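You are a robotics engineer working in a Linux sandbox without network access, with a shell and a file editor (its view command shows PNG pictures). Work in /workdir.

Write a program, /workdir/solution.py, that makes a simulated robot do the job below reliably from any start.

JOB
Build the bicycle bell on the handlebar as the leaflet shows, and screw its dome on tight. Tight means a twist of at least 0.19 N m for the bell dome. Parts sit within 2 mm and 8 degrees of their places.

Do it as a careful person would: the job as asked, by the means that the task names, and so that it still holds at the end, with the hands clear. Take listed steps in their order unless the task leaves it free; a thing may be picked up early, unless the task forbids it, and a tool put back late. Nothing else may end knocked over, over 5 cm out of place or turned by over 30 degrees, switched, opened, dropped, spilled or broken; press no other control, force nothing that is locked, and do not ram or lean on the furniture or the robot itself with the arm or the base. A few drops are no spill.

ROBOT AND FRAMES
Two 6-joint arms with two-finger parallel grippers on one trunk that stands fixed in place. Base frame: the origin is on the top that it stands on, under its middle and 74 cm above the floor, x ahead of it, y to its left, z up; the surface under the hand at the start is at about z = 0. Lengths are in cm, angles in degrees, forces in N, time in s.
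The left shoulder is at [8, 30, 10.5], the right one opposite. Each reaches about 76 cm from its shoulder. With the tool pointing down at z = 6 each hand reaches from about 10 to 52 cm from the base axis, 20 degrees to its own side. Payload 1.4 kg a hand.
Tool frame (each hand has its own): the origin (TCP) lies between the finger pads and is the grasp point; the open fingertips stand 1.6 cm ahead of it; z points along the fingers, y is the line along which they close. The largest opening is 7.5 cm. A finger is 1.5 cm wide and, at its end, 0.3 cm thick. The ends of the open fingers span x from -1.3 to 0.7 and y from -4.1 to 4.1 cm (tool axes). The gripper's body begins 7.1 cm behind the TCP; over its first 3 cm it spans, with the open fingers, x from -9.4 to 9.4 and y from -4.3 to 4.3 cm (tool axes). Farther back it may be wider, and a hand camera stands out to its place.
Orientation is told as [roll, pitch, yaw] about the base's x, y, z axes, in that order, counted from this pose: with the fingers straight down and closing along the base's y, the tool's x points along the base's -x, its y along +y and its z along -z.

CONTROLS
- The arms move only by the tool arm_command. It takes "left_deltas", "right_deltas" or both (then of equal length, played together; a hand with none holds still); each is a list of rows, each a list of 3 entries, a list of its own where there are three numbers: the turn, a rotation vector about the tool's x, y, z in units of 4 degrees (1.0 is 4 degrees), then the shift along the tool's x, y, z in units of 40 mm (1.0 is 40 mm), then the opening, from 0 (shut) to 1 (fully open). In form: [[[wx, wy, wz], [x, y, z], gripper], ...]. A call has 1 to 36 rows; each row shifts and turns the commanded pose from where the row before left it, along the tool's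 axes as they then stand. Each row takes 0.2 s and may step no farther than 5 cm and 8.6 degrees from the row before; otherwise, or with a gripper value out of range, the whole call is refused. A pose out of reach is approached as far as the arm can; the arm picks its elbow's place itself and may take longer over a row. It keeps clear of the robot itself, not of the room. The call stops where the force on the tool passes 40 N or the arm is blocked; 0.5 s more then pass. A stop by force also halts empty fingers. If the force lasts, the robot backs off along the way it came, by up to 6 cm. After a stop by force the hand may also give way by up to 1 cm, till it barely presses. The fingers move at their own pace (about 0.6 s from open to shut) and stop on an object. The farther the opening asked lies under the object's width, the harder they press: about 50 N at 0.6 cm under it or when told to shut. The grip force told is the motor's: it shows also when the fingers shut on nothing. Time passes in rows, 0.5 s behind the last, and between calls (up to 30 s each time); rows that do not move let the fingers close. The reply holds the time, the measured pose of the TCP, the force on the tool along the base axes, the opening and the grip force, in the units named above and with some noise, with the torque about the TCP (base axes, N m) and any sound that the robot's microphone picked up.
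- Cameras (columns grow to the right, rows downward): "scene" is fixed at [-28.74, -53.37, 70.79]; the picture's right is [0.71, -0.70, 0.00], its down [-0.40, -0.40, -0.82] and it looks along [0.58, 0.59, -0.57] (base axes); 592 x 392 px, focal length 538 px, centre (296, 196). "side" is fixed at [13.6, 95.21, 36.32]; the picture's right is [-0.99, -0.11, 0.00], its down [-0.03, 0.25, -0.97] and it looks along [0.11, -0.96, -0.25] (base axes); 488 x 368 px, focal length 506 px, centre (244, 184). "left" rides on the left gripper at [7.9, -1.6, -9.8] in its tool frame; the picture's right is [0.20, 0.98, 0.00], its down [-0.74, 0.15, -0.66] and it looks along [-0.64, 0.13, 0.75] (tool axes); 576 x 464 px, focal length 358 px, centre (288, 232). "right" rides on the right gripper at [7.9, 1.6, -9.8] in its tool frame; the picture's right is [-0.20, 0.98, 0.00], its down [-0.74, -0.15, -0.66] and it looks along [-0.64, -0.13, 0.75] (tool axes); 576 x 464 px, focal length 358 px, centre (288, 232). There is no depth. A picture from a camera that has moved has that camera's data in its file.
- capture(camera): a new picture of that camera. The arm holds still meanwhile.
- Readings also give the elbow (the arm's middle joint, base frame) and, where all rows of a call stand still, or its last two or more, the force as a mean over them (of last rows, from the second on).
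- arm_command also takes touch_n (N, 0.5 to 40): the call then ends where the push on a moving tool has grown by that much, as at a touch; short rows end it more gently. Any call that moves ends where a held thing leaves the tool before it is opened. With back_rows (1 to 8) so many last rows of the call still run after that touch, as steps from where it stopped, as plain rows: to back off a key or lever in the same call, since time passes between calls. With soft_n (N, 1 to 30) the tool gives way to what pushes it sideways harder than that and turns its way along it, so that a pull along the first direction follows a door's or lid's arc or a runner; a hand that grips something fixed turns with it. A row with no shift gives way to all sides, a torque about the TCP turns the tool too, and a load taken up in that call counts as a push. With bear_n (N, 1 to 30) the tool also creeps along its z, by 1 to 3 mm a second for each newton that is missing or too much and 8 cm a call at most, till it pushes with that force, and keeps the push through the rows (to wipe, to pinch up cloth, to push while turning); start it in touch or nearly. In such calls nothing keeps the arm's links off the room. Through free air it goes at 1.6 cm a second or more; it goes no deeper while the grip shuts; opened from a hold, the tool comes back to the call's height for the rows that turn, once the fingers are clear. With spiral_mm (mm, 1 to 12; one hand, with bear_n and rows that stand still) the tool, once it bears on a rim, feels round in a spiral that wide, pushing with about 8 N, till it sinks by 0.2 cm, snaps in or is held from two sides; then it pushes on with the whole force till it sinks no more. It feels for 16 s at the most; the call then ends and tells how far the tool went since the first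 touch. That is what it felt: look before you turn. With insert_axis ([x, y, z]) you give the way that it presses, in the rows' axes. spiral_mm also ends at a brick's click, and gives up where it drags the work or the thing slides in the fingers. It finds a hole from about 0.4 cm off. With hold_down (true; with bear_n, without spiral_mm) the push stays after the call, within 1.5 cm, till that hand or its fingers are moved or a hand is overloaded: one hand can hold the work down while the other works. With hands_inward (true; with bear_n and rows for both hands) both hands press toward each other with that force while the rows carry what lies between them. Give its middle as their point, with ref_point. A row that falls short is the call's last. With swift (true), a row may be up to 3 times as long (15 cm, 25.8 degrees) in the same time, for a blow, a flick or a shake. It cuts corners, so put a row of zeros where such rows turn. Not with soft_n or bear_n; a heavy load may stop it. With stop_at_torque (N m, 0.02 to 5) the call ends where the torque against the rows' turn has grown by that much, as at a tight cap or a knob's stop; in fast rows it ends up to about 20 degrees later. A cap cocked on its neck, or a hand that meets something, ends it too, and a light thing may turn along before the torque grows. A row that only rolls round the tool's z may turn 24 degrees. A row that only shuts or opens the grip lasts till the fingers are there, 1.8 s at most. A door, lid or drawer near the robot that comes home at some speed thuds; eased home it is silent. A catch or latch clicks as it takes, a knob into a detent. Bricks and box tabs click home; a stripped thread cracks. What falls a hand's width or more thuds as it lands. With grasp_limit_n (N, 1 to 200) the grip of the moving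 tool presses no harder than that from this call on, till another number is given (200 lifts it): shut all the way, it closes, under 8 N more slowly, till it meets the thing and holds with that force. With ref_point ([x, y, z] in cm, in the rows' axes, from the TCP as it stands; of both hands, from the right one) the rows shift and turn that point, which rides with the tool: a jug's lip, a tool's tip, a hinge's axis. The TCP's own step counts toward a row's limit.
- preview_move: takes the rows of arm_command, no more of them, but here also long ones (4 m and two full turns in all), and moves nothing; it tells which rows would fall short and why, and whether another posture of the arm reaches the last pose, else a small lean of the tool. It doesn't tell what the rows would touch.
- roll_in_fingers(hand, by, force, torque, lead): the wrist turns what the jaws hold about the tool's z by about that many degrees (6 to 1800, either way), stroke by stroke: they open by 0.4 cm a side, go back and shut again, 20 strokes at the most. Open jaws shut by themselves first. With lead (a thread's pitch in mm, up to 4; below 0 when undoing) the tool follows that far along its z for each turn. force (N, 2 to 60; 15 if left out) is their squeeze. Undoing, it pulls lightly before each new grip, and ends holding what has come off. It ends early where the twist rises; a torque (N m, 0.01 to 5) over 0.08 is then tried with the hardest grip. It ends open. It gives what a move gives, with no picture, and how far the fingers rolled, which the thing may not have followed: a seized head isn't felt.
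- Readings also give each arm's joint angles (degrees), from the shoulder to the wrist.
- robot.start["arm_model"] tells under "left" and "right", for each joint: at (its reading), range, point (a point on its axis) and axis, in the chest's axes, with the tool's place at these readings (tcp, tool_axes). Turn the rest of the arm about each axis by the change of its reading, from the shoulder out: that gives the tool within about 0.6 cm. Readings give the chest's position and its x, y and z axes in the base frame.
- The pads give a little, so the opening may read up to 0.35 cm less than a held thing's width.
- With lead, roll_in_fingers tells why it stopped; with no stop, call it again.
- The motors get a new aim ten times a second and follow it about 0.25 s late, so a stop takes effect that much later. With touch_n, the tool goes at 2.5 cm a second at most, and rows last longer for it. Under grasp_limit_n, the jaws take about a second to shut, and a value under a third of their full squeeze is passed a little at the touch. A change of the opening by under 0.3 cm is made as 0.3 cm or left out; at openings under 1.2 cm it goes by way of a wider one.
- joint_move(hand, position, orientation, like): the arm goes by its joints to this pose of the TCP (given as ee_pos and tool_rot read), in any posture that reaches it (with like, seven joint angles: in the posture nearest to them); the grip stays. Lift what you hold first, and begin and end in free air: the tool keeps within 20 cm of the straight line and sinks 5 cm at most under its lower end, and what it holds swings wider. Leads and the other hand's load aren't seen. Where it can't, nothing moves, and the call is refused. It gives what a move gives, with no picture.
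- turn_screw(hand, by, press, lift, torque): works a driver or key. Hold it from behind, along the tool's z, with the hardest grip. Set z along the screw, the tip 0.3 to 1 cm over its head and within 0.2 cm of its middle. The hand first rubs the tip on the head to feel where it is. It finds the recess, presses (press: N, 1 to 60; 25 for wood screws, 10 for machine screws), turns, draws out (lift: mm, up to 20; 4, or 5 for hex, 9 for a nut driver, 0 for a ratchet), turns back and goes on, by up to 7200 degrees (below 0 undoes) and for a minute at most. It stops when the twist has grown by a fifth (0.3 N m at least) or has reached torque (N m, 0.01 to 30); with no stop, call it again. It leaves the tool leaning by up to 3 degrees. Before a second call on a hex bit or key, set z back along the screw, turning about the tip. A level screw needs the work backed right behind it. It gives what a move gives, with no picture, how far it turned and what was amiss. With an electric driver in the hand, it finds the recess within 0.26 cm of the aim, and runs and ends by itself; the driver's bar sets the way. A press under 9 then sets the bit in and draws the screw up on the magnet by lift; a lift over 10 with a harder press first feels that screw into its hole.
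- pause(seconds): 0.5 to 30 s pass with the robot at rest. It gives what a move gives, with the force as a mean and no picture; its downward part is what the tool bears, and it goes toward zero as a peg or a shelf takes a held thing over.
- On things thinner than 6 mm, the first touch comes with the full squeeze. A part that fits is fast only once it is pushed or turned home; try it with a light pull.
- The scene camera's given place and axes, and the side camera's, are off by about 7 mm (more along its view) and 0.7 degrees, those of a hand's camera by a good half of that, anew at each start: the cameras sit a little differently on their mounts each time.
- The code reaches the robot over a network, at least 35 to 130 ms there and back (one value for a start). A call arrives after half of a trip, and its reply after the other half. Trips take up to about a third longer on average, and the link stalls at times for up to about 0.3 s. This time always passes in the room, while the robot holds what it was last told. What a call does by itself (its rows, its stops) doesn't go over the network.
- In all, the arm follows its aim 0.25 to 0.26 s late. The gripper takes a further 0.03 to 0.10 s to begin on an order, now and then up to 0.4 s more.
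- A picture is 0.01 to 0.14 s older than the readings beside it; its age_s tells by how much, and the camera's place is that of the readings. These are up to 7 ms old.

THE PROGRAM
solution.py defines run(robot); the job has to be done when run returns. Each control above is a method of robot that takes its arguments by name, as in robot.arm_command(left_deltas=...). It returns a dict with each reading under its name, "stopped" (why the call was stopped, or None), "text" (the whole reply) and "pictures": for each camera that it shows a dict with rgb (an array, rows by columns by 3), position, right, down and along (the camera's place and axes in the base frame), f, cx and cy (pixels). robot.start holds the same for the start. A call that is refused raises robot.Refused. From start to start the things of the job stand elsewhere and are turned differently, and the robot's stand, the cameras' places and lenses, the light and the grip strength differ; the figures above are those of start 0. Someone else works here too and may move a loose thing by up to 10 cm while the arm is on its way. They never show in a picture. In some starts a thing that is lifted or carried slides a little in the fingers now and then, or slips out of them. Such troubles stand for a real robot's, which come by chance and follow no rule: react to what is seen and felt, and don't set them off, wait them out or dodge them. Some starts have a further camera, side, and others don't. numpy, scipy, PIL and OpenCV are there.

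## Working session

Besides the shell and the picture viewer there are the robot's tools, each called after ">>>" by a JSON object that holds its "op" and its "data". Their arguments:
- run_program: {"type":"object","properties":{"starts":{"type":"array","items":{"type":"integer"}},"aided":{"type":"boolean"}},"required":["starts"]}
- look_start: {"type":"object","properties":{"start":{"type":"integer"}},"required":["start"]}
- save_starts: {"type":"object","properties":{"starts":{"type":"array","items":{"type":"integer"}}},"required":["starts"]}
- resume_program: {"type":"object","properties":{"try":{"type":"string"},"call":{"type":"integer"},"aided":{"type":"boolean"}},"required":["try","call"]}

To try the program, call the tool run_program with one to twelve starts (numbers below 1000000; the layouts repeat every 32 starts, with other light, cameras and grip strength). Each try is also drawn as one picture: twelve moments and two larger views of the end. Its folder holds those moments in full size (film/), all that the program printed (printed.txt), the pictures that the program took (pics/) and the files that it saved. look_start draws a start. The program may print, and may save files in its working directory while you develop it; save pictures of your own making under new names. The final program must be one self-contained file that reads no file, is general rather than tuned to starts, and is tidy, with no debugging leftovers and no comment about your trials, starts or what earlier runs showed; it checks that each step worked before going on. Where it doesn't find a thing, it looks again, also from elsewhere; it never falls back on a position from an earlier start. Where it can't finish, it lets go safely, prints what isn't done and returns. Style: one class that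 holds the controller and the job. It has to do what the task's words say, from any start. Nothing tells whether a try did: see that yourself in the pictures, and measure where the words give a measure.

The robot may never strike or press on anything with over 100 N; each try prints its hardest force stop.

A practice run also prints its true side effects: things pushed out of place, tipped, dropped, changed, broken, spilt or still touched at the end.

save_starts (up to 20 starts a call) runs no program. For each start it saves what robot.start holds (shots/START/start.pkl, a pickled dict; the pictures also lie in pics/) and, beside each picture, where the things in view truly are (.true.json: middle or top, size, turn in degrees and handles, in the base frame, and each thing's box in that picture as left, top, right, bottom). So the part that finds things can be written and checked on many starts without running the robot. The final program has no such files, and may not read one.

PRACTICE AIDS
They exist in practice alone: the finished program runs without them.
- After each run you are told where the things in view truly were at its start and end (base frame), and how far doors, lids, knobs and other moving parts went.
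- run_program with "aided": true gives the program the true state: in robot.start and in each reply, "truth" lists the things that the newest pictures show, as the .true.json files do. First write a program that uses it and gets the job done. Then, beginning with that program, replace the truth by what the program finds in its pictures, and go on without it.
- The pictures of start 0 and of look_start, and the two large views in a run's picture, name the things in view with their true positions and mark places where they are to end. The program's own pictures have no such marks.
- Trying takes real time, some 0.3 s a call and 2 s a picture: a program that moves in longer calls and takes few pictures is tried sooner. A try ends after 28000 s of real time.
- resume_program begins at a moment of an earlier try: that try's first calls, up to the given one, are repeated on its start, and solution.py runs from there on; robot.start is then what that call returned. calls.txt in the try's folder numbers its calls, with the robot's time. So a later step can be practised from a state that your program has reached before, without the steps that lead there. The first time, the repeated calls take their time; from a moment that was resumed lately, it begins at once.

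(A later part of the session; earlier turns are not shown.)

```bash
cd /workdir; ls dev; wc -l dev/p*.py; cat dev/p1_geometry.py
```

```text
__pycache__
a1.pkl
a1.py
base.pkl
base.py
base2.pkl
build.py
data.py
e_survey.py
f2.py
f3.py
fitshapes.py
geo.py
kin.py
lib.py
logged.py
m_base.py
m_base2.py
m_fing.py
m_fing2.py
m_parts.py
m_scene.py
m_scene2.py
matches.pkl
mont.py
mounts.pkl
p1_geometry.py
p2_shapes.py
p3_vision.py
p4_arm.py
p5_job.py
scene.pkl
scene2.pkl
sfm.py
shape.py
t1.py
t2.py
t3.py
t4.py
truth.py
v8.py
  138 dev/p1_geometry.py
   80 dev/p2_shapes.py
  167 dev/p3_vision.py
   87 dev/p4_arm.py
  123 dev/p5_job.py
  595 total
"""Builds the bicycle bell: lever, gear, bridge and striker go on their pins, then the dome is screwed on.

Lengths are in cm, angles in degrees, poses are 4x4 matrices in the base frame unless told otherwise.
Things are found and measured by fitting the edges of simple solid models to the hand cameras' pictures.
"""
from itertools import product
from types import SimpleNamespace as NS

import cv2
import numpy as np
from numpy.linalg import inv, norm
from scipy.optimize import least_squares
from scipy.spatial.transform import Rotation

# ---------------------------------------------------------------------------------------------- poses

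X, Y, Z = np.eye(3)


def unit(v):
    return v / np.maximum(norm(v, axis=-1, keepdims=True), 1e-12)


def pose(turn=(0, 0, 0), shift=(0, 0, 0)):
    """The pose with this rotation vector and shift; both may be stacked."""
    turn, shift = np.broadcast_arrays(np.array(turn, float), np.array(shift, float))
    T = np.zeros(turn.shape[:-1] + (4, 4))
    T[..., :3, :3] = Rotation.from_rotvec(turn.reshape(-1, 3), degrees=True).as_matrix().reshape(turn.shape + (3,))
    T[..., :3, 3] = shift
    T[..., 3, 3] = 1
    return T


def twist(T):
    """The rotation vector and the shift of a pose, as six numbers."""
    turn = Rotation.from_matrix(T[..., :3, :3].reshape(-1, 3, 3)).as_rotvec(degrees=True)
    return np.concatenate([turn.reshape(T.shape[:-2] + (3,)), T[..., :3, 3]], -1)


def nudged(T, step):
    """T turned about its own origin and shifted, both along the outer axes."""
    out = pose(step[..., :3]) @ T
    out[..., :3, 3] = T[..., :3, 3] + step[..., 3:]
    return out


def gap(goal, T):
    """The step that nudges T to the goal."""
    return np.concatenate([twist(goal @ inv(T))[..., :3], goal[..., :3, 3] - T[..., :3, 3]], -1)


def shifted(T, shift):
    return pose(shift=shift) @ T


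def carry(T, points):
    points = np.asarray(points, float)
    moved = points @ np.swapaxes(T[..., :3, :3], -1, -2)
    return moved + (T[..., None, :3, 3] if points.ndim > 1 else T[..., :3, 3])


def angle(a, b):
    return np.degrees(np.arccos(np.clip((unit(a) * unit(b)).sum(-1), -1, 1)))


def heading(v):
    return np.degrees(np.arctan2(v[..., 1], v[..., 0]))


def wrap(degrees):
    return (degrees + 180) % 360 - 180


# --------------------------------------------------------------------------------------------- shapes

def arc(radius, start=0, end=360, count=20, at=(0, 0)):
    a = np.radians(np.linspace(start, end, count, endpoint=end - start < 360))
    return np.c_[np.cos(a), np.sin(a)] * radius + at


def oblong(x, y, corner=0., at=(0, 0)):
    """A rectangle of these half sizes with rounded corners."""
    return np.concatenate([arc(max(corner, 1e-3), 90 * i, 90 * i + 90, 5 if corner > .2 else 2,
                               (sx * (x - corner + 1e-3), sy * (y - corner + 1e-3)))
                           for i, (sx, sy) in enumerate([(1, 1), (-1, 1), (-1, -1), (1, -1)])]) + at


def loft(layers, paint, T=np.eye(4), kind='solid', trust=1., step=.07):
    """A body through outlines at rising heights, with points strewn along its edges.

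    A 'solid' is convex, hides what is behind it and is in the way; a 'hole' and a 'trim' only show edges.
    """
    V = carry(T, [np.c_[outline, np.full(len(outline), z)] for outline, z in layers])
    W = np.roll(V, -1, 1)
    sides = unit(np.cross(W[1:] - V[:-1], V[1:] - W[:-1])) * (-1 if kind == 'hole' else 1)
    caps = np.array([-T[:3, 2], T[:3, 2]])
    faces = np.concatenate([np.broadcast_to(caps[0], V[:1].shape), sides, np.broadcast_to(caps[1], V[:1].shape)])

    def flat(*arrays):
        return np.concatenate([a.reshape(-1, 3) for a in arrays])

    starts, spans = flat(V, V[:-1]), flat(W - V, V[1:] - V[:-1])
    counts = np.ceil(norm(spans, axis=1) / step - .1).astype(int)
    edge = np.repeat(np.arange(len(counts)), counts)
    share = np.concatenate([(np.arange(n) + .5) / n for n in counts if n])
    normals = flat(sides, caps)
    return NS(kind=kind, corners=flat(V), normals=normals, offsets=(normals * flat(V[:-1], V[[0, -1], 0])).sum(1),
              points=starts[edge] + spans[edge] * share[:, None], runs=spans[edge] / counts[edge, None],
              face_a=flat(faces[:-1], np.roll(sides, 1, 1))[edge], face_b=flat(faces[1:], sides)[edge],
              paint=np.full(len(edge), PAINTS.index(paint)), trust=np.full(len(edge), trust),
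              hole=np.full(len(edge), kind == 'hole'))


def prism(outline, low, high, paint, **options):
    return loft([(outline, low), (outline, high)], paint, **options)


def lathe(profile, paint, at=(0, 0), **options):
    return loft([(arc(r, count=36 if profile[0][0] > .9 else 16, at=at), z) for r, z in profile], paint, **options)


def disc(radius, low, high, paint, at=(0, 0), **options):
    return lathe([(radius, low), (radius, high)], paint, at, **options)


def bore(radius, low, high, at=(0, 0)):
    return disc(radius, low, high, 'plain', at, kind='hole')


def shape(*bodies):
    whole = NS(solids=[b for b in bodies if b.kind == 'solid'])
    for key in ('corners', 'points', 'runs', 'face_a', 'face_b', 'paint', 'trust', 'hole'):
        setattr(whole, key, np.concatenate([getattr(b, key) for b in bodies]))
    whole.crease = (whole.face_a * whole.face_b).sum(1) < .6
    return whole


PAINTS = ['plain', 'red', 'blue', 'brass', 'wood', 'ivory', 'bright']
```

```bash
cd /workdir/dev; cat p2_shapes.py p3_vision.py
```

```text
TABLE_TO_FLOOR = 7.3  # height of the bell base's floor over the table
LEVER_PIN, GEAR_PIN, PIN_TOP, POST_TOP = np.array([-1.905, -.405]), np.array([0, 1.36]), 1.23, 2.7
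PIN_LINE = heading(GEAR_PIN - LEVER_PIN)
LEAFLET_LEAN = 28


def bell_shape():
    """The bell's base on its handlebar and bracket; the origin is the middle of its floor, y points to the bracket."""
    bracket, along_bar = pose(shift=[0, 8.55, 0]), pose([-90, 0, 0], [0, 0, -2.23])
    rim = np.r_[arc(2.81, -134, 166, 40), arc(2.69, 166, -134, 40)]
    return shape(
        disc(2.81, -.1, 0, 'plain', trust=.5), prism(rim, 0, .33, 'plain', kind='trim', step=.15),
        *[lathe([(.18, 0), (.18, PIN_TOP - .07), (.11, PIN_TOP)], 'brass', at, trust=2.)
          for at in (LEVER_PIN, GEAR_PIN)],
        disc(.36, 0, .4, 'plain'), lathe([(.23, .4), (.23, POST_TOP - .08), (.15, POST_TOP)], 'plain', trust=2.),
        prism(oblong(3, 5), -TABLE_TO_FLOOR, -6.47, 'blue', T=bracket, trust=.3, step=.25),
        prism(oblong(1.74, 1.83), -6.47, -.64, 'blue', T=bracket, trust=.3, step=.25),
        *[disc(.42, -6.47, -6.45, 'plain', (x, y), T=bracket, kind='trim', step=.2)
          for x, y in product((-2.33, 2.33), (-4.13, 4.13))],
        *[disc(.35, -.64, -.62, 'plain', (x, 0), T=bracket, kind='trim', step=.2) for x in (-1.2, 1.2)],
        disc(1.11, -4, 12.47, 'plain', T=along_bar, trust=.5, step=.25),
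        disc(1.55, -15.5, -4, 'plain', T=along_bar, trust=.05, step=.5))


def lever_shape():
    """The origin is the bottom of the hub's hole, x points to the thumb pad."""
    bend = pose([0, 0, -4])
    pad = [(oblong(.3 - cut, .855 - cut, .12 - cut, (2.67, 0)), z)
           for cut, z in ((.08, .03), (0, .11), (0, 1.3), (.08, 1.38))]
    return shape(prism(np.array([(-2.175, -.515), (0, -.465), (0, .465), (-2.175, .515)]), 0, .2, 'red'),
                 prism(oblong(1.22, .357, at=(1.22, 0)), 0, .2, 'red', T=bend), loft(pad, 'red', T=bend),
                 disc(.455, 0, .78, 'red'), bore(.213, 0, .78))


def striker_shape():
    weights = [body for x in (-1.52, 1.52) for body in (disc(.625, 1.23, 1.35, 'brass', (x, 0), trust=2.),
                                                        disc(.29, 1.35, 1.44, 'plain', (x, 0)))]
    return shape(prism(oblong(1.985, .58, .58), .96, 1.16, 'plain'), disc(.39, 0, .96, 'plain'),
                 bore(.255, 0, 1.16), *weights)


def board_shape():
    return shape(prism(oblong(7.5, 6.2), 0, 1.2, 'wood', step=.3))


def leaflet_shape():
    """The origin is the middle of its front foot, x points away from the reader."""
    run = 26.5 * np.tan(np.radians(LEAFLET_LEAN))
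    return shape(loft([(oblong(9.65, 21, at=(9.65, 0)), 0), (oblong(.2, 21, at=(run, 0)), 26.5)], 'bright', step=1.))


FINGER = np.array([(-7.1, -9.4, 2.4), (-5.8, -6.9, 2.2), (-4.2, -5.41, 1.77), (-2.9, -4.43, 1.3), (-1.6, -3.39, .81),
                   (-.6, -2.55, .56), (.2, -1.87, .48), (1, -1.09, .37), (1.6, -.44, .29)])  # z, far edge, thickness


def finger_shape(opening):
    """Both fingers in the tool frame."""
    bodies = []
    for side in (1, -1):
        layers = []
        for z, far, thick in FINGER:
            near, pad = .564 + .013 * (1.6 - z), opening / 2 - .012 + .047 * (1.6 - z)
            outline = np.array([(far, pad), (near, pad), (near, pad + thick), (far, pad + min(thick, .45))])
            layers.append(((outline * [1, side])[::side], z))
        for pair in zip(layers, layers[1:]):
            body = loft(pair, 'plain', step=.12)
            body.trust *= (np.abs(unit(body.runs)[:, 2]) > .3) & (pair[0][1] > -4.5) | (body.points[:, 2] > 1.59)
            bodies.append(body)
    return shape(*bodies)


SHAPES = {
    'bell': bell_shape(), 'board': board_shape(), 'leaflet': leaflet_shape(), 'lever': lever_shape(),
    'gear': shape(disc(.92, .5, .8, 'ivory'), disc(.39, 0, .5, 'plain', trust=.3), bore(.206, 0, .8)),
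    'bridge': shape(prism(oblong(1.76, .46, .46), 0, .42, 'blue'), *[bore(.22, 0, .42, (x, 0)) for x in (-1.3, 1.3)]),
    'striker': striker_shape(),
    'dome': shape(lathe([(2.88, 0), (2.88, 1), (2.72, 1.45), (2.3, 1.9), (1.5, 2.28), (.45, 2.45)], 'plain', step=.15),
                  disc(.45, 2.45, 2.6, 'plain', trust=2.)),
}


# --------------------------------------------------------------------------------------------- vision

def ramp(value, low, high):
    return np.clip((value - low) / (high - low), 0, 1)


def picture(shot, T=None):
    """A picture made ready for fitting: its tone, how much each pixel looks like each paint, and its camera."""
    rgb = shot['rgb'].astype(np.float32)
    r, g, b = np.moveaxis(cv2.GaussianBlur(rgb, (0, 0), .8), 2, 0)
    light = (r + g + b) / 3 + 10
    warm = ramp((r - b) / light, .14, .3)
    red = ramp((r - np.maximum(g, b)) / light, .4, .75)
    tints = [0 * r, red, ramp((b - np.maximum(r, g)) / light, .2, .42), ramp((np.minimum(r, g) - b) / light, .25, .5),
             warm * (1 - red), (1 - warm) * ramp(np.minimum(r, b), 70, 120), ramp(np.minimum(r, b), 70, 120)]
    if T is None:
        T = pose(shift=shot['position'])
        T[:3, :3] = Rotation.from_matrix(np.transpose([shot['right'], shot['down'], shot['along']])).as_matrix()
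    return NS(tone=cv2.GaussianBlur(np.sqrt(rgb + 4), (0, 0), .6), tints=np.array(tints), T=T, f=shot['f'],
              centre=np.array([shot['cx'], shot['cy']]) - .5, size=np.array(rgb.shape[1::-1]), screens=[])


def project(pic, points):
    seen = carry(inv(pic.T), points)
    return seen[..., :2] / np.maximum(seen[..., 2:], 1e-3) * pic.f + pic.centre


def framed(pic, pixels, border=3):
    return ((pixels > border) & (pixels < pic.size - 1 - border)).all(-1)


def cast(pic, pixel, height):
    """Where the ray through a pixel comes down to this height."""
    ray = pic.T[:3, :3] @ np.r_[(pixel - pic.centre) / pic.f, 1]
    return pic.T[:3, 3] + ray * (height - pic.T[2, 3]) / min(ray[2], -1e-3)


def hidden(placed, eye, points, slack):
    """Which points lie behind or inside the placed shapes, these grown by the slack."""
    out = np.zeros(len(points), bool)
    for body, T in placed:
        back = inv(T)
        start, ends = carry(back, eye), carry(back, points)
        for solid in body.solids:
            a = solid.normals @ start - solid.offsets - slack
            b = ends @ solid.normals.T - solid.offsets - slack
            near = ~((a > 0) & (b > 0)).any(1)
            b = b[near]
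            cross = a / np.where(a == b, 1e-9, a - b)
            out[near] |= np.where(a > 0, cross, 0).max(1) < np.where(b > 0, cross, 1).min(1)
    return out


def edges(body, T, pic, screens=(), stride=1):
    """The edge points of a shape that the picture should show, with their pixels and outward directions."""
    eye = carry(inv(T), pic.T[:3, 3])
    rays = eye - body.points
    front_a, front_b = (body.face_a * rays).sum(1) > 0, (body.face_b * rays).sum(1) > 0
    outline = (front_a != front_b) & ~body.hole
    k = np.flatnonzero((outline | body.crease & (front_a | front_b)) & (body.trust > 0))[::stride]
    k = k[~hidden([(body, np.eye(4))], eye, body.points[k], -.012)]
    points = carry(T, body.points[k])
    pixels = project(pic, points)
    run = project(pic, carry(T, body.points[k] + body.runs[k])) - pixels
    normals = unit(run[:, ::-1] * [1, -1])
    outward = project(pic, carry(T, body.points[k] + .01 * (body.face_a[k] + body.face_b[k]))) - pixels
    normals *= np.where((normals * outward).sum(1, keepdims=True) < 0, -1, 1)
    weight = np.minimum(norm(run, axis=1), 6) * body.trust[k] * np.where(outline[k] | body.hole[k], 1, .4)
    shown = framed(pic, pixels) & ~hidden([*pic.screens, *screens], pic.T[:3, 3], points, .06)
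    return NS(points=points[shown], pixels=pixels[shown], normals=normals[shown], weight=weight[shown],
              paint=(body.paint[k] * outline[k])[shown], share=weight[shown].sum() / max(weight.sum(), 1e-9))


def tint_at(pic, paint, pixels):
    column, row = np.moveaxis(np.clip(np.rint(pixels).astype(int), 0, pic.size - 1), -1, 0)
    return pic.tints[paint, row, column]


def tone_at(pic, pixels):
    return cv2.remap(pic.tone, pixels.astype(np.float32), None, cv2.INTER_LINEAR, borderMode=cv2.BORDER_REPLICATE)


def probe(pic, edge, reach):
    """How far outward of each edge point the likeliest edge of the picture lies, and how clear it is."""
    steps = np.arange(-reach - .5, reach + .51, .25)
    line = edge.pixels[:, None] + steps[:, None] * edge.normals[:, None]
    aside = edge.normals[:, None, ::-1] * [.7, -.7]
    profile = (tone_at(pic, line - aside) + tone_at(pic, line) + tone_at(pic, line + aside)) / 3
    slope, steps, line = norm(profile[:, 4:] - profile[:, :-4], axis=2), steps[2:-2], line[:, 2:-2]
    peak = np.pad((slope[:, 1:-1] >= slope[:, 2:]) & (slope[:, 1:-1] > slope[:, :-2]), ((0, 0), (1, 1)))
    across, paint = 2 * edge.normals[:, None], edge.paint[:, None]
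    parting = tint_at(pic, paint, line - across) - tint_at(pic, paint, line + across)
    fitting = np.where(paint > 0, .25 + ramp(parting, 0, .5), 1)
    merit = peak * np.minimum(slope, 2) * fitting * np.exp(-.5 * (steps / (.7 * reach)) ** 2)
    i, j = np.arange(len(merit)), merit.argmax(1).clip(2, len(steps) - 3)
    before, top, after = slope[i, j - 2], slope[i, j], slope[i, j + 2]
    between = np.clip(.25 * (before - after) / np.minimum(before - 2 * top + after, -1e-6), -.25, .25)
    return steps[j] + between, np.minimum(top, 1) ** 2 * np.minimum(fitting[i, j], 1) * (merit.max(1) > .05)


def fit(body, T, pic, spread, reaches=(4, 3, 2, 1.5), screens=(), expected=None):
    """The pose near T whose edges lie on the picture's; spread is how far it may be from the expected one."""
    expected = T if expected is None else expected
    stiffness = np.diag(1 / np.square(spread))
    for reach in reaches:
        edge = edges(body, T, pic, screens)
        if len(edge.points) < 12:
            return NS(T=T, match=0., share=0., sureness=0 * stiffness)
        miss, clear = probe(pic, edge, reach)
        weight = edge.weight * clear / (1 + (miss / (.1 * reach ** 2 + .3)) ** 2) / max(reach, 2)
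        seen = carry(inv(pic.T), edge.points)
        by_shift = (np.c_[edge.normals, -(edge.normals * seen[:, :2]).sum(1) / seen[:, 2]]
                    * pic.f / seen[:, 2:]) @ pic.T[:3, :3].T
        J = np.c_[np.radians(np.cross(edge.points - T[:3, 3], by_shift)), by_shift]
        sureness = J.T @ (J * weight[:, None])
        step = np.linalg.solve(sureness + stiffness, J.T @ (weight * miss) + stiffness @ gap(expected, T))
        T = nudged(T, step)
    found = np.average(clear * np.exp(-(miss - J @ step) ** 2), weights=edge.weight)
    painted = (edge.paint > 0) * edge.weight + 1e-9
    inside = np.average(tint_at(pic, edge.paint, edge.pixels - 2 * edge.normals), weights=painted)
    return NS(T=T, match=found * np.sqrt(inside), share=edge.share, sureness=sureness)


def slide(body, T, pic, span, screens=(), width=2.5):
    """Slides a shape level across the picture, up to span pixels, to where its edges fall best."""
    edge = edges(body, T, pic, screens, stride=2 + len(body.points) // 1500)
    if len(edge.points) < 8:
        return 0., T
    count = int(np.ceil(span / width))
    shifts = np.mgrid[-count:count + 1, -count:count + 1].reshape(2, -1).T * width
    inner, outer = (edge.pixels + shifts[:, None] + side * width * edge.normals for side in (-1, 1))
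    contrast = np.minimum(norm(tone_at(pic, inner) - tone_at(pic, outer), axis=2) / 3, 1)
    parting = tint_at(pic, edge.paint, inner) - tint_at(pic, edge.paint, outer)
    scores = np.average(contrast + parting, axis=1, weights=edge.weight) * np.sqrt(edge.share)
    middle = edge.points.mean(0)
    return scores.max(), shifted(T, cast(pic, project(pic, middle) + shifts[scores.argmax()], middle[2]) - middle)


WIDE, NARROW = (9, 7, 6, 5, 4, 3, 2, 1.5), (4, 3, 2, 1.5, 1.5)


def camera_on_tool(shot, mount, opening):
    """Corrects the told place of a hand's camera by where its own fingers show in a picture."""
    pic, fingers = picture(shot, DOWN @ mount), finger_shape(opening)
    fits = [fit(fingers, slide(fingers, shifted(DOWN, Z * depth), pic, 24)[1], pic, [.3, .3, .3, .5, .5, .5], WIDE)
            for depth in (-.4, 0, .4)]
    best = max(fits, key=lambda found: found.match)
    return inv(best.T) @ pic.T, best.match


def find_leaflet(pics):
    """The leaflet's pose, from where its bright foot and sides stand out against the table."""
    lean = np.array([np.sin(np.radians(LEAFLET_LEAN)), 0, np.cos(np.radians(LEAFLET_LEAN))])
    foot = np.outer(np.linspace(-19, 19, 20), Y)
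    sides = np.array([(rise * lean + side * 21 * Y, side * Y) for rise in range(2, 14, 2) for side in (-1, 1)])
    inside = np.r_[foot + 1.3 * lean, sides[:, 0] - 1.3 * sides[:, 1]]
    outside = np.r_[foot - 1.5 * X, sides[:, 0] + 1.5 * sides[:, 1]]
    grid = np.mgrid[-60:61:4, 28:72:1, -36:37:2].reshape(3, -1).T
    poses = pose(np.outer(grid[:, 0], Z)) @ pose(shift=np.c_[grid[:, 1:], np.zeros(len(grid))])
    scores = np.zeros(len(poses))
    for pic in pics:
        inner, outer = project(pic, carry(poses, inside)), project(pic, carry(poses, outside))
        parting = tint_at(pic, PAINTS.index('bright'), inner) - tint_at(pic, PAINTS.index('bright'), outer)
        scores += (parting * framed(pic, inner) * framed(pic, outer)).sum(1)
    return poses[scores.argmax()]
```

```bash
cd /workdir/dev; cat p4_arm.py p5_job.py; cat lib.py data.py logged.py build.py e_survey.py
```

```text
# ----------------------------------------------------------------------------------------------- arms

HANDS = ('left', 'right')
JOINTS = [0, 1, 3, 4, 5, 6]  # the readings list a third joint that this arm doesn't have
DOWN = pose([0, 180, 0])  # the tool pointing down, closing along y
TIP = 1.6  # from the TCP to the fingertips
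WIDEST = 7.5


def read_tool(reading, hand):
    turn = Rotation.from_euler('xyz', reading[hand + '_tool_rot'], degrees=True).as_rotvec(degrees=True)
    return pose(turn, reading[hand + '_ee_pos']) @ DOWN


def arm_model(start, hand):
    told = start['arm_model'][hand]
    chest = pose(shift=start['chest position'])
    chest[:3, :3] = np.transpose(start['chest axes'])
    home = pose(Rotation.from_matrix(np.transpose(told['tool_axes'])).as_rotvec(degrees=True), told['tcp'])
    points = carry(chest, np.array(told['point'])[JOINTS])
    return NS(at=np.array(told['at'])[JOINTS], limits=np.array(told['range'])[JOINTS], home=chest @ home,
              points=points, axes=unit(np.array(told['axis'])[JOINTS] @ chest[:3, :3].T), foot=points[0] * [1, 1, 0],
              offsets=np.zeros(6), mount=inv(read_tool(start, hand)) @ picture(start['pictures'][hand]).T,
              opening=WIDEST, held=None)


def forward(arm, q):
    """The tool's pose at these joint angles, and how a degree of each joint nudges it."""
    T, axes, points = np.eye(4), [], []
    for i, (axis, point) in enumerate(zip(arm.axes, arm.points)):
        T = T @ pose(shift=point) @ pose(np.multiply.outer(q[..., i] - arm.at[i], axis)) @ pose(shift=-point)
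        axes.append(T[..., :3, :3] @ axis)
        points.append(carry(T, point))
    T, axes = T @ arm.home, np.stack(axes, -1)
    levers = T[..., :3, 3:] - np.stack(points, -1)
    return T, np.concatenate([axes, np.radians(np.cross(axes, levers, axis=-2))], -2)


def inverse(arm, T):
    """Joint angles for these tool poses, elbow up, and how many degrees the tightest joint has to spare."""
    q = np.tile(arm.at, T.shape[:-2] + (1,))
    bearing = heading(carry(T, [-4.4, 0, -12]) - arm.foot)
    q[..., 0] = bearing * arm.axes[0, 2]
    q[..., 5] = wrap(heading(T[..., :3, 1]) - 90 - bearing) * np.sign(arm.axes[5, 2])
    scale = np.array([.3, .3, .3, 1, 1, 1])
    for _ in range(12):
        reached, J = forward(arm, q)
        miss, J = gap(T, reached) * scale, J * scale[:, None]
        Jt = np.swapaxes(J, -1, -2)
        step = np.linalg.solve(Jt @ J + 1e-4 * np.eye(6), Jt @ miss[..., None])[..., 0]
        q = q + step / np.maximum(np.abs(step).max(-1, keepdims=True) / 30, 1)
    spare = np.minimum(q - arm.limits[:, 0], arm.limits[:, 1] - q).min(-1)
    return q, np.where(norm(miss, axis=-1) < .02, spare, -90)


def between(a, b, step, turn=7.):
    """Poses on the straight way from a to b, without a."""
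    way = gap(b, a)
    count = int(np.ceil(max(norm(way[3:]) / step, norm(way[:3]) / turn, 1e-6)))
    return nudged(a, np.outer(np.arange(1, count + 1) / count, way))


def hull_points(opening):
    """Points on the skin of the fingers, and on that of the gripper's body and camera, in the tool frame."""
    fingers = []
    for z in np.r_[TIP:-2:-.3, -2:-7.2:-.85]:
        far, thick = (np.interp(z, FINGER[:, 0], column) for column in FINGER[:, 1:].T)
        pad = opening / 2 + .047 * (TIP - z)
        for share in np.linspace(0, 1, 3 + int(-far / .6) if z > -2 else 4):
            x, back = far + share * (.57 - far), pad + thick * share + min(thick, .45) * (1 - share)
            fingers += [(x, side * y, z) for side in (1, -1) for y in (pad, back)]
    body = [*product((-9.4, -6, -2.5, 1), (-4.6, 0, 4.6), (-7.1, -10)), *product((6.5, 9.4), (-3, 3), (-8.8, -12)),
            *[(x, y, z) for z in (-14, -19, -24) for x, y in arc(5, count=8, at=(-4.4, 0))]]
    return np.array(fingers), np.array(body)


def clearance(points, placed, enough=3.):
    """How far each stack of points keeps from the placed shapes; more than enough isn't told."""
    least = np.full(points.shape[:-1], enough)
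    for body, T in placed:
        local = carry(inv(T), points)
        for solid in body.solids:
            near = ((local > solid.corners.min(0) - enough) & (local < solid.corners.max(0) + enough)).all(-1)
            least[near] = np.minimum(least[near], (local[near] @ solid.normals.T - solid.offsets).max(-1))
    return least.min(-1)


# ------------------------------------------------------------------------------------------------ job

class Trouble(Exception):
    """A step didn't come off."""


class BellBuilder:
    """Moves the two arms, keeps track of where things are, and builds the bell."""

    def __init__(self, robot):
        self.robot = robot
        self.reading = robot.start
        self.arms = {hand: arm_model(robot.start, hand) for hand in HANDS}
        self.places = {}
        self.sightings = []
        self.fixtures = shape(
            prism(oblong(150, 150), -5, 0, 'plain', step=50), disc(6.5, 0, 12, 'plain'), disc(3.5, 12, 90, 'plain'),
            *[disc(6, 0, 35, 'plain', arm.foot[:2]) for arm in self.arms.values()])

    # -- moving

    def joints(self, hand):
        return np.array(self.reading[hand + '_joint angles'])[JOINTS]

    def correction(self, hand, q):
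        """From where the tool is read to where it truly is, at these joint readings."""
        arm = self.arms[hand]
        return forward(arm, q + arm.offsets)[0] @ inv(forward(arm, q)[0])

    def tool(self, hand):
        return self.correction(hand, self.joints(hand)) @ read_tool(self.reading, hand)

    def rows(self, hand, path):
        arm = self.arms[hand]
        aims = inv(self.correction(hand, inverse(arm, path)[0] - arm.offsets)) @ path
        steps = twist(inv(np.concatenate([[read_tool(self.reading, hand)], aims[:-1]])) @ aims) / 4
        return [[step[:3].tolist(), step[3:].tolist(), arm.opening / WIDEST] for step in steps]

    def command(self, hand, rows, **options):
        self.reading = self.robot.arm_command(**{hand + '_deltas': rows}, **options)
        return self.reading['stopped']

    def follow(self, hand, path, **options):
        for first in range(0, len(path), 36):
            stopped = self.command(hand, self.rows(hand, path[first:first + 36]), **options)
            if stopped:
                return stopped

    def move(self, hand, goal, step=1., **options):
        return self.follow(hand, between(self.tool(hand), goal, step), **options)

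    def grip(self, hand, opening, **options):
        self.arms[hand].opening = min(opening, WIDEST)
        self.command(hand, [[[0, 0, 0], [0, 0, 0], self.arms[hand].opening / WIDEST]], **options)
        return self.reading[hand + '_gripper_width']

    def placed(self, *but):
        return [(SHAPES[name], T) for name, T in self.places.items() if name not in but]

    def room(self, tools, opening, placed, enough=3.):
        """How far a hand in these poses keeps from the table, the robot and the placed shapes."""
        placed = [(self.fixtures, np.eye(4)), *placed]
        fingers, body = hull_points(opening)
        return np.minimum(clearance(carry(tools, fingers), placed, enough),
                          clearance(carry(tools, body), placed, enough + .3) - .3)

    def raised(self, hand, T, height):
        """T lifted to this height, if lower, and leaning outward as far as the arm needs for that."""
        arm = self.arms[hand]
        outward = unit((T[:3, 3] - arm.foot) * [1, 1, 0])
        leans = np.outer(np.arange(0, 44, 4), np.cross(outward, Z))
        poses = nudged(T, np.c_[leans, np.tile(Z * max(height - T[2, 3], 0), (len(leans), 1))])
        q, spare = inverse(arm, poses)
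        best = np.minimum(spare, 2).argmax()
        return poses[best], q[best]

    def travel(self, hand, goal):
        """Goes to a pose in free air by the lowest way that keeps clear."""
        arm, here = self.arms[hand], self.tool(hand)
        routes = []
        for height in (0, 5, 9, 13, 16, 20):
            (a, q_a), (b, q_b) = self.raised(hand, here, height), self.raised(hand, goal, height)
            way = forward(arm, np.linspace(q_a, q_b, 41))[0]
            size = np.abs(twist(inv(way[:-1]) @ way[1:]))
            count = int(40 * max(norm(size[:, :3], axis=1).max() / 7, norm(size[:, 3:], axis=1).max() / 3.5)) + 1
            way = forward(arm, np.linspace(q_a, q_b, count + 1)[1:])[0]
            path = np.concatenate([between(here, a, 1.5), way, between(b, goal, 1.5)])
            probes = np.concatenate([between(p, q, 1.) for p, q in zip([here, *path], path)])
            room = self.room(probes, self.reading[hand + '_gripper_width'], self.placed())
            if arm.held:
                load = carry(probes @ arm.held.T, SHAPES[arm.held.name].corners[::3])
                room = np.minimum(room, clearance(load, [(self.fixtures, np.eye(4)), *self.placed()]))
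            from_end = np.minimum(*(norm(probes[:, :3, 3] - T[:3, 3], axis=1) * .3 + end
                                    for T, end in ((here, room[0]), (goal, room[-1]))))
            routes.append((np.minimum(room - np.minimum(from_end - .2, 2), 0).min(), -height, path))
            if routes[-1][0] == 0:
                break
        if self.follow(hand, max(routes, key=lambda route: route[:2])[2]):
            raise Trouble(f'the {hand} arm was stopped on its way: {self.reading["stopped"]}')

    def stance(self, hand, radius, bearing, height, lean=0, roll=0):
        """A tool pose told from the arm's foot; bearing and roll count toward the robot's middle."""
        foot = self.arms[hand].foot
        inward = -np.sign(foot[1])
        return (pose(Z * bearing * inward, foot) @ pose(-Y * lean, [radius, 0, height])
                @ pose(Z * roll * inward) @ DOWN)

    def park(self, hand):
        self.travel(hand, self.stance(hand, 17, -15, 14))

    # -- looking

    def look(self, hand):
        arm, tool = self.arms[hand], self.tool(hand)
        pic = picture(self.robot.capture(camera=hand)['pictures'][hand], tool @ arm.mount)
        pic.screens = [(finger_shape(self.reading[hand + '_gripper_width']), tool)]
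        return pic


def run(robot):
    BellBuilder(robot).build()
import sys,pickle,glob,time
sys.path.insert(0,'/workdir/dev')
for _f in sorted(glob.glob('/workdir/dev/p[0-9]_*.py')): exec(compile(open(_f).read(),_f,'exec'))
from mont import load,mont
from geo import overlay
from truth import truth,start
np.set_printoptions(linewidth=200,suppress=True,precision=2)
from lib import *
RUNS=sorted(glob.glob('/workdir/runs/01[0-3]_start*'),key=lambda r:int(r.split('start')[1])%32)
def num(r): return int(r.split('start')[1])
def get(r): return pickle.load(open(r+'/start.pkl','rb')),pickle.load(open(r+'/log.pkl','rb'))
class Fake:
    Refused=Exception
    def __init__(s,st): s.start=st
    def capture(s,camera): return {'pictures':{camera:s.l['pic']}}
def builder(r):
    st,L=get(r);b=BellBuilder(Fake(st));return b,L
def look(b,l):
    b.reading=l['read'];b.robot.l=l;p=b.look(l['cam']);p.rgb=l['pic']['rgb'];return p
import pickle,time
class Logged:
    """dev wrapper: keeps every capture with the reading before it"""
    def __init__(s,r): s.r=r;s.start=r.start;s.last=r.start;s.log=[];s.Refused=r.Refused;s.tag='';s.truth=None;s.n=0;s.verbose=False
    def __getattr__(s,name):
        def call(**kw):
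            out=getattr(s.r,name)(**kw);s.n+=1
            if name=='capture':
                s.truth=out.get('truth');s.log.append(dict(cam=kw['camera'],tag=s.tag,call=s.n,pic=out['pictures'][kw['camera']],read={k:v for k,v in s.last.items() if k not in('pictures','arm_model')},truth=s.truth))
            elif name!='preview_move':
                s.last=out;notes=[l for l in out['text'].split('\n') if l.split(':')[0] not in out and l.strip()]
                if notes or out['stopped']: print(f'   [{s.n} {name}]',out['stopped'],notes)
            return out
        return call
    def save(s): pickle.dump(s.log,open('log.pkl','wb'))
import sys,glob
src=''.join(open(f).read() for f in sorted(glob.glob('/workdir/dev/p[0-9]_*.py')))
if len(sys.argv)>1: src+='\n\n'+open(sys.argv[1]).read()
open('/workdir/solution.py','w').write(src);print(len(src.split('\n')),'lines')
import sys;sys.path.insert(0,'/workdir/dev')
from logged import Logged
import pickle
np.set_printoptions(linewidth=200,suppress=True,precision=2)
def run(robot):
    pickle.dump(robot.start,open('start.pkl','wb'))
    r=Logged(robot);b=BellBuilder(r)
    for h in HANDS:
        b.move(h,shifted(b.tool(h),[-10,0,3]),3)
    b.places['leaflet']=pose(shift=[37,14,0])
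    for h in HANDS: b.park(h)
    for h in HANDS:
        r.tag='fingers';b.travel(h,b.stance(h,25,0,24,55));b.look(h)
        r.tag='survey'
        for rad,be,roll in((19,-10,0),(24,30,0),(26,60,0),(30,55,-70),(30,35,70),(28,40,110)):
            b.travel(h,b.stance(h,rad,be,15,0,roll));b.look(h)
        b.park(h)
    r.save()
```

```bash
cd /workdir/dev; cat t4.py mont.py truth.py; sed -n 1,200p fitshapes.py; grep -n "def overlay" -A18 geo.py; ls ../runs ../v | head -100
```

```text
from data import *
out={}
for r in RUNS:
    b,L=builder(r);s=f'{num(r):2d} ';M={}
    for l in L:
        if l['tag']=='fingers':
            A=b.arms[l['cam']];m,q=camera_on_tool(l['pic'],A.mount,l['read'][l['cam']+'_gripper_width']);M[l['cam']]=m
            s+=f"{gap(m,A.mount)} {q:.2f} "
    t=time.time();T=find_leaflet([picture(p) for p in b.robot.start['pictures'].values()]);t=time.time()-t
    tr=truth(num(r))['leaflet'];G=pose([0,0,tr['yaw']+90],tr['centre'][:2]+[0])@pose(shift=[-9.65,0,0])
    print(s,twist(inv(G)@T)[2:5].round(1),len(b.robot.start['pictures']),round(t,1));out[r]=M,T
pickle.dump(out,open('mounts.pkl','wb'))
import cv2,numpy as np,pickle
def load(run): 
    import glob
    return pickle.load(open(glob.glob(f'/workdir/runs/{run}*/log.pkl')[0],'rb'))
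def proj(p,X):
    X=np.asarray(X,float)-p['position'];z=X@p['along']
    return np.stack([p['cx']+p['f']*(X@p['right'])/z,p['cy']+p['f']*(X@p['down'])/z],-1)
def crop(im,c,r,size,rot=True):
    s=size/(2*r);M=np.array([[s,0,size/2-s*c[0]],[0,s,size/2-s*c[1]]])
    o=cv2.warpAffine(np.ascontiguousarray(im[:,:,::-1]),M,(size,size),flags=cv2.INTER_CUBIC)
    return cv2.rotate(o,cv2.ROTATE_180) if rot else o
def mont(ims,n,path):
    while len(ims)%n: ims.append(np.zeros_like(ims[0]))
    cv2.imwrite(path,np.vstack([np.hstack(ims[i:i+n]) for i in range(0,len(ims),n)]))
import json,glob,pickle,numpy as np
def truth(s):
    seen={}
    for f in glob.glob(f'/workdir/shots/{s%32}/pics/*.true.json'):
        d=json.load(open(f))
        for t in (d if isinstance(d,list) else d['things']): seen[t['name']]=t
    return {k:seen[n] for k,n in dict(lever='thumb lever',gear='gear',bridge='bridge',striker='striker',dome='bell dome',leaflet='bell leaflet',board='bell parts board').items() if n in seen}
def start(s): return pickle.load(open(f'/workdir/shots/{s}/start.pkl','rb'))
import sys,pickle
sys.path.insert(0,'/workdir/dev')
for f in('p1_geometry.py','p2_shapes.py','p3_vision.py'): exec(open('/workdir/dev/'+f).read())
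from mont import load,mont
from geo import overlay
np.set_printoptions(linewidth=200,suppress=True,precision=2)
def pic_of(l): p=picture(l['pic']);p.rgb=l['pic']['rgb'];return p
def joint(build,par,free,views,reaches,stiff=30):
    for reach in reaches:
        m=build(par);n=len(free)+6*len(views);H=np.eye(n)*1e-2;g=np.zeros(n);H[:len(free),:len(free)]+=np.eye(len(free))*stiff;tot=[]
        alt=[]
        for k in free:
            for h in(1e-4,-1e-4):
                a=build({**par,k:par[k]+h})
                if a.points.shape==m.points.shape: break
            alt.append((a.points-m.points)/h)
        from scipy.spatial import cKDTree
        tree=cKDTree(m.points)
        for vi,v in enumerate(views):
            e=edges(m,v.T,v.pic,getattr(v,'screens',()));d,w=probe(v.pic,e,reach);k=tree.query(carry(inv(v.T),e.points))[1]
            w=w/(1+(d/(reach*.3))**2)*e.weight
            S=carry(inv(v.pic.T),e.points);G=np.c_[e.normals,-(e.normals*S[:,:2]).sum(1)/S[:,2]]*v.pic.f/S[:,2:]@v.pic.T[:3,:3].T
            J=np.c_[np.array([(G@v.T[:3,:3]*x[k]).sum(1) for x in alt]).reshape(len(free),len(S)).T,np.radians(np.cross(e.points-v.T[:3,3],G)),G]
            ix=np.r_[:len(free),len(free)+6*vi:len(free)+6*vi+6]
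            H[np.ix_(ix,ix)]+=J.T@(J*w[:,None]);g[ix]+=J.T@(w*d);tot.append(np.sqrt((w*d*d).sum()/w.sum()))
            H[ix[-6:-3],ix[-6:-3]]+=reach**2*.3
        x=np.linalg.solve(H,g)
        for i,k in enumerate(free): par[k]+=x[i]
        for vi,v in enumerate(views): v.T=nudged(v.T,x[len(free)+6*vi:][:6])
    print('rms',np.round(tot,2));print({k:round(float(par[k]),3) for k in free})
    return build(par)
def init(m,pic,c,rests,span=50):
    best=[]
    for R in rests:
        for yaw in range(0,360,10):
            T=pose([0,0,yaw])@R;P=carry(T,m.corners);T=shifted(T,c-(P.min(0)+P.max(0))/2)
            best.append(slide(m,T,pic,span,width=3.5))
    best.sort(key=lambda b:-b[0]);out=[]
    for s,T in best[:4]:
        out.append(fit(m,T,pic,[8,8,15,2,2,2],(6,6,4,4,3,3,2,1.5)))
    f=max(out,key=lambda f:f.match);print('init',round(best[0][0],2),round(f.match,2),twist(f.T));return NS(pic=pic,T=f.T)
def ov(m,v,size=320):
    u=edges(m,v.T,v.pic).pixels;return overlay(v.pic,[(u[::2],(0,255,0))],size)
def lever(p):
    B=pose([0,0,p['bend']])
    return shape(prism(np.array([(-p['L'],-p['w0']),(0,-p['w1']),(0,p['w1']),(-p['L'],p['w0'])]),0,p['t'],'red'),
      prism(oblong(p['bl']/2,p['w2'],at=(p['bl']/2,0)),0,p['t'],'red',T=B),disc(p['hr'],0,p['hh'],'red'),bore(p['r'],0,p['hh']),
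      loft([(oblong(p['pt']-c,p['pw']-c,.12-c,(p['px'],0)),z) for c,z in((.08,p['p0']),(0,p['p0']+.08),(0,p['ph']-.08),(.08,p['ph']))],'red',T=B))
def striker(p):
    return shape(prism(oblong(p['L'],p['w'],p['w']),p['z0'],p['z1'],'plain'),disc(p['pr'],0,p['z0'],'plain',trust=.5),bore(p['r'],0,p['z1']),
      *[b for x in(-p['a'],p['a']) for b in(disc(p['wr'],p['z2'],p['z3'],'brass',(x,0),trust=2.),disc(p['rr'],p['z3'],p['z4'],'plain',(x,0)))])
def gear(p): return shape(disc(p['R'],p['z'],.8,'ivory'),bore(p['r'],0,.8),disc(p['pr'],0,p['z'],'plain',trust=.2))
def bridge(p): return shape(prism(oblong(1.3+p['R'],p['R'],p['R']),0,p['h'],'blue'),*[bore(p['r'],0,p['h'],(x,0)) for x in(-1.3,1.3)])
80:def overlay(pic,pts,size=450,margin=1.25,rot=True,centre=None,r=None):
81-    u=np.concatenate([p for p,_ in pts]);c=(u.min(0)+u.max(0))/2 if centre is None else np.array(centre);r=r or (u.max(0)-u.min(0)).max()/2*margin
82-    s=size/(2*r)*(-1 if rot else 1);M=np.array([[s,0,size/2-s*c[0]],[0,s,size/2-s*c[1]]])
83-    o=cv2.warpAffine(np.ascontiguousarray(pic.rgb[:,:,::-1]),M,(size,size),flags=cv2.INTER_CUBIC)
84-    for p,col in pts:
85-        for x in (p-c)*s+size/2: cv2.circle(o,(int(x[0]*8),int(x[1]*8)),6,col,-1,cv2.LINE_AA,3)
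86-    return o
../runs:
002_start1
004_start0
005_start0
006_start0
007_start0
008_start15
008_start16
008_start20
008_start23
008_start29
008_start7
008_start9
009_start0
010_start0
010_start13
011_start32
011_start33
011_start34
011_start35
011_start36
011_start37
011_start38
011_start39
011_start40
011_start41
011_start42
012_start43
012_start44
012_start46
012_start47
012_start48
012_start49
012_start50
012_start51
012_start52
012_start53
012_start54
013_start55
013_start56
013_start57
013_start58
013_start59
013_start60
013_start61
013_start62
013_start63

../v:
a.png
b.png
scene0.png
scene1.png
scene2.png
scene3.png
scene4.png
scene5.png
scene6.png
scene7.png
```

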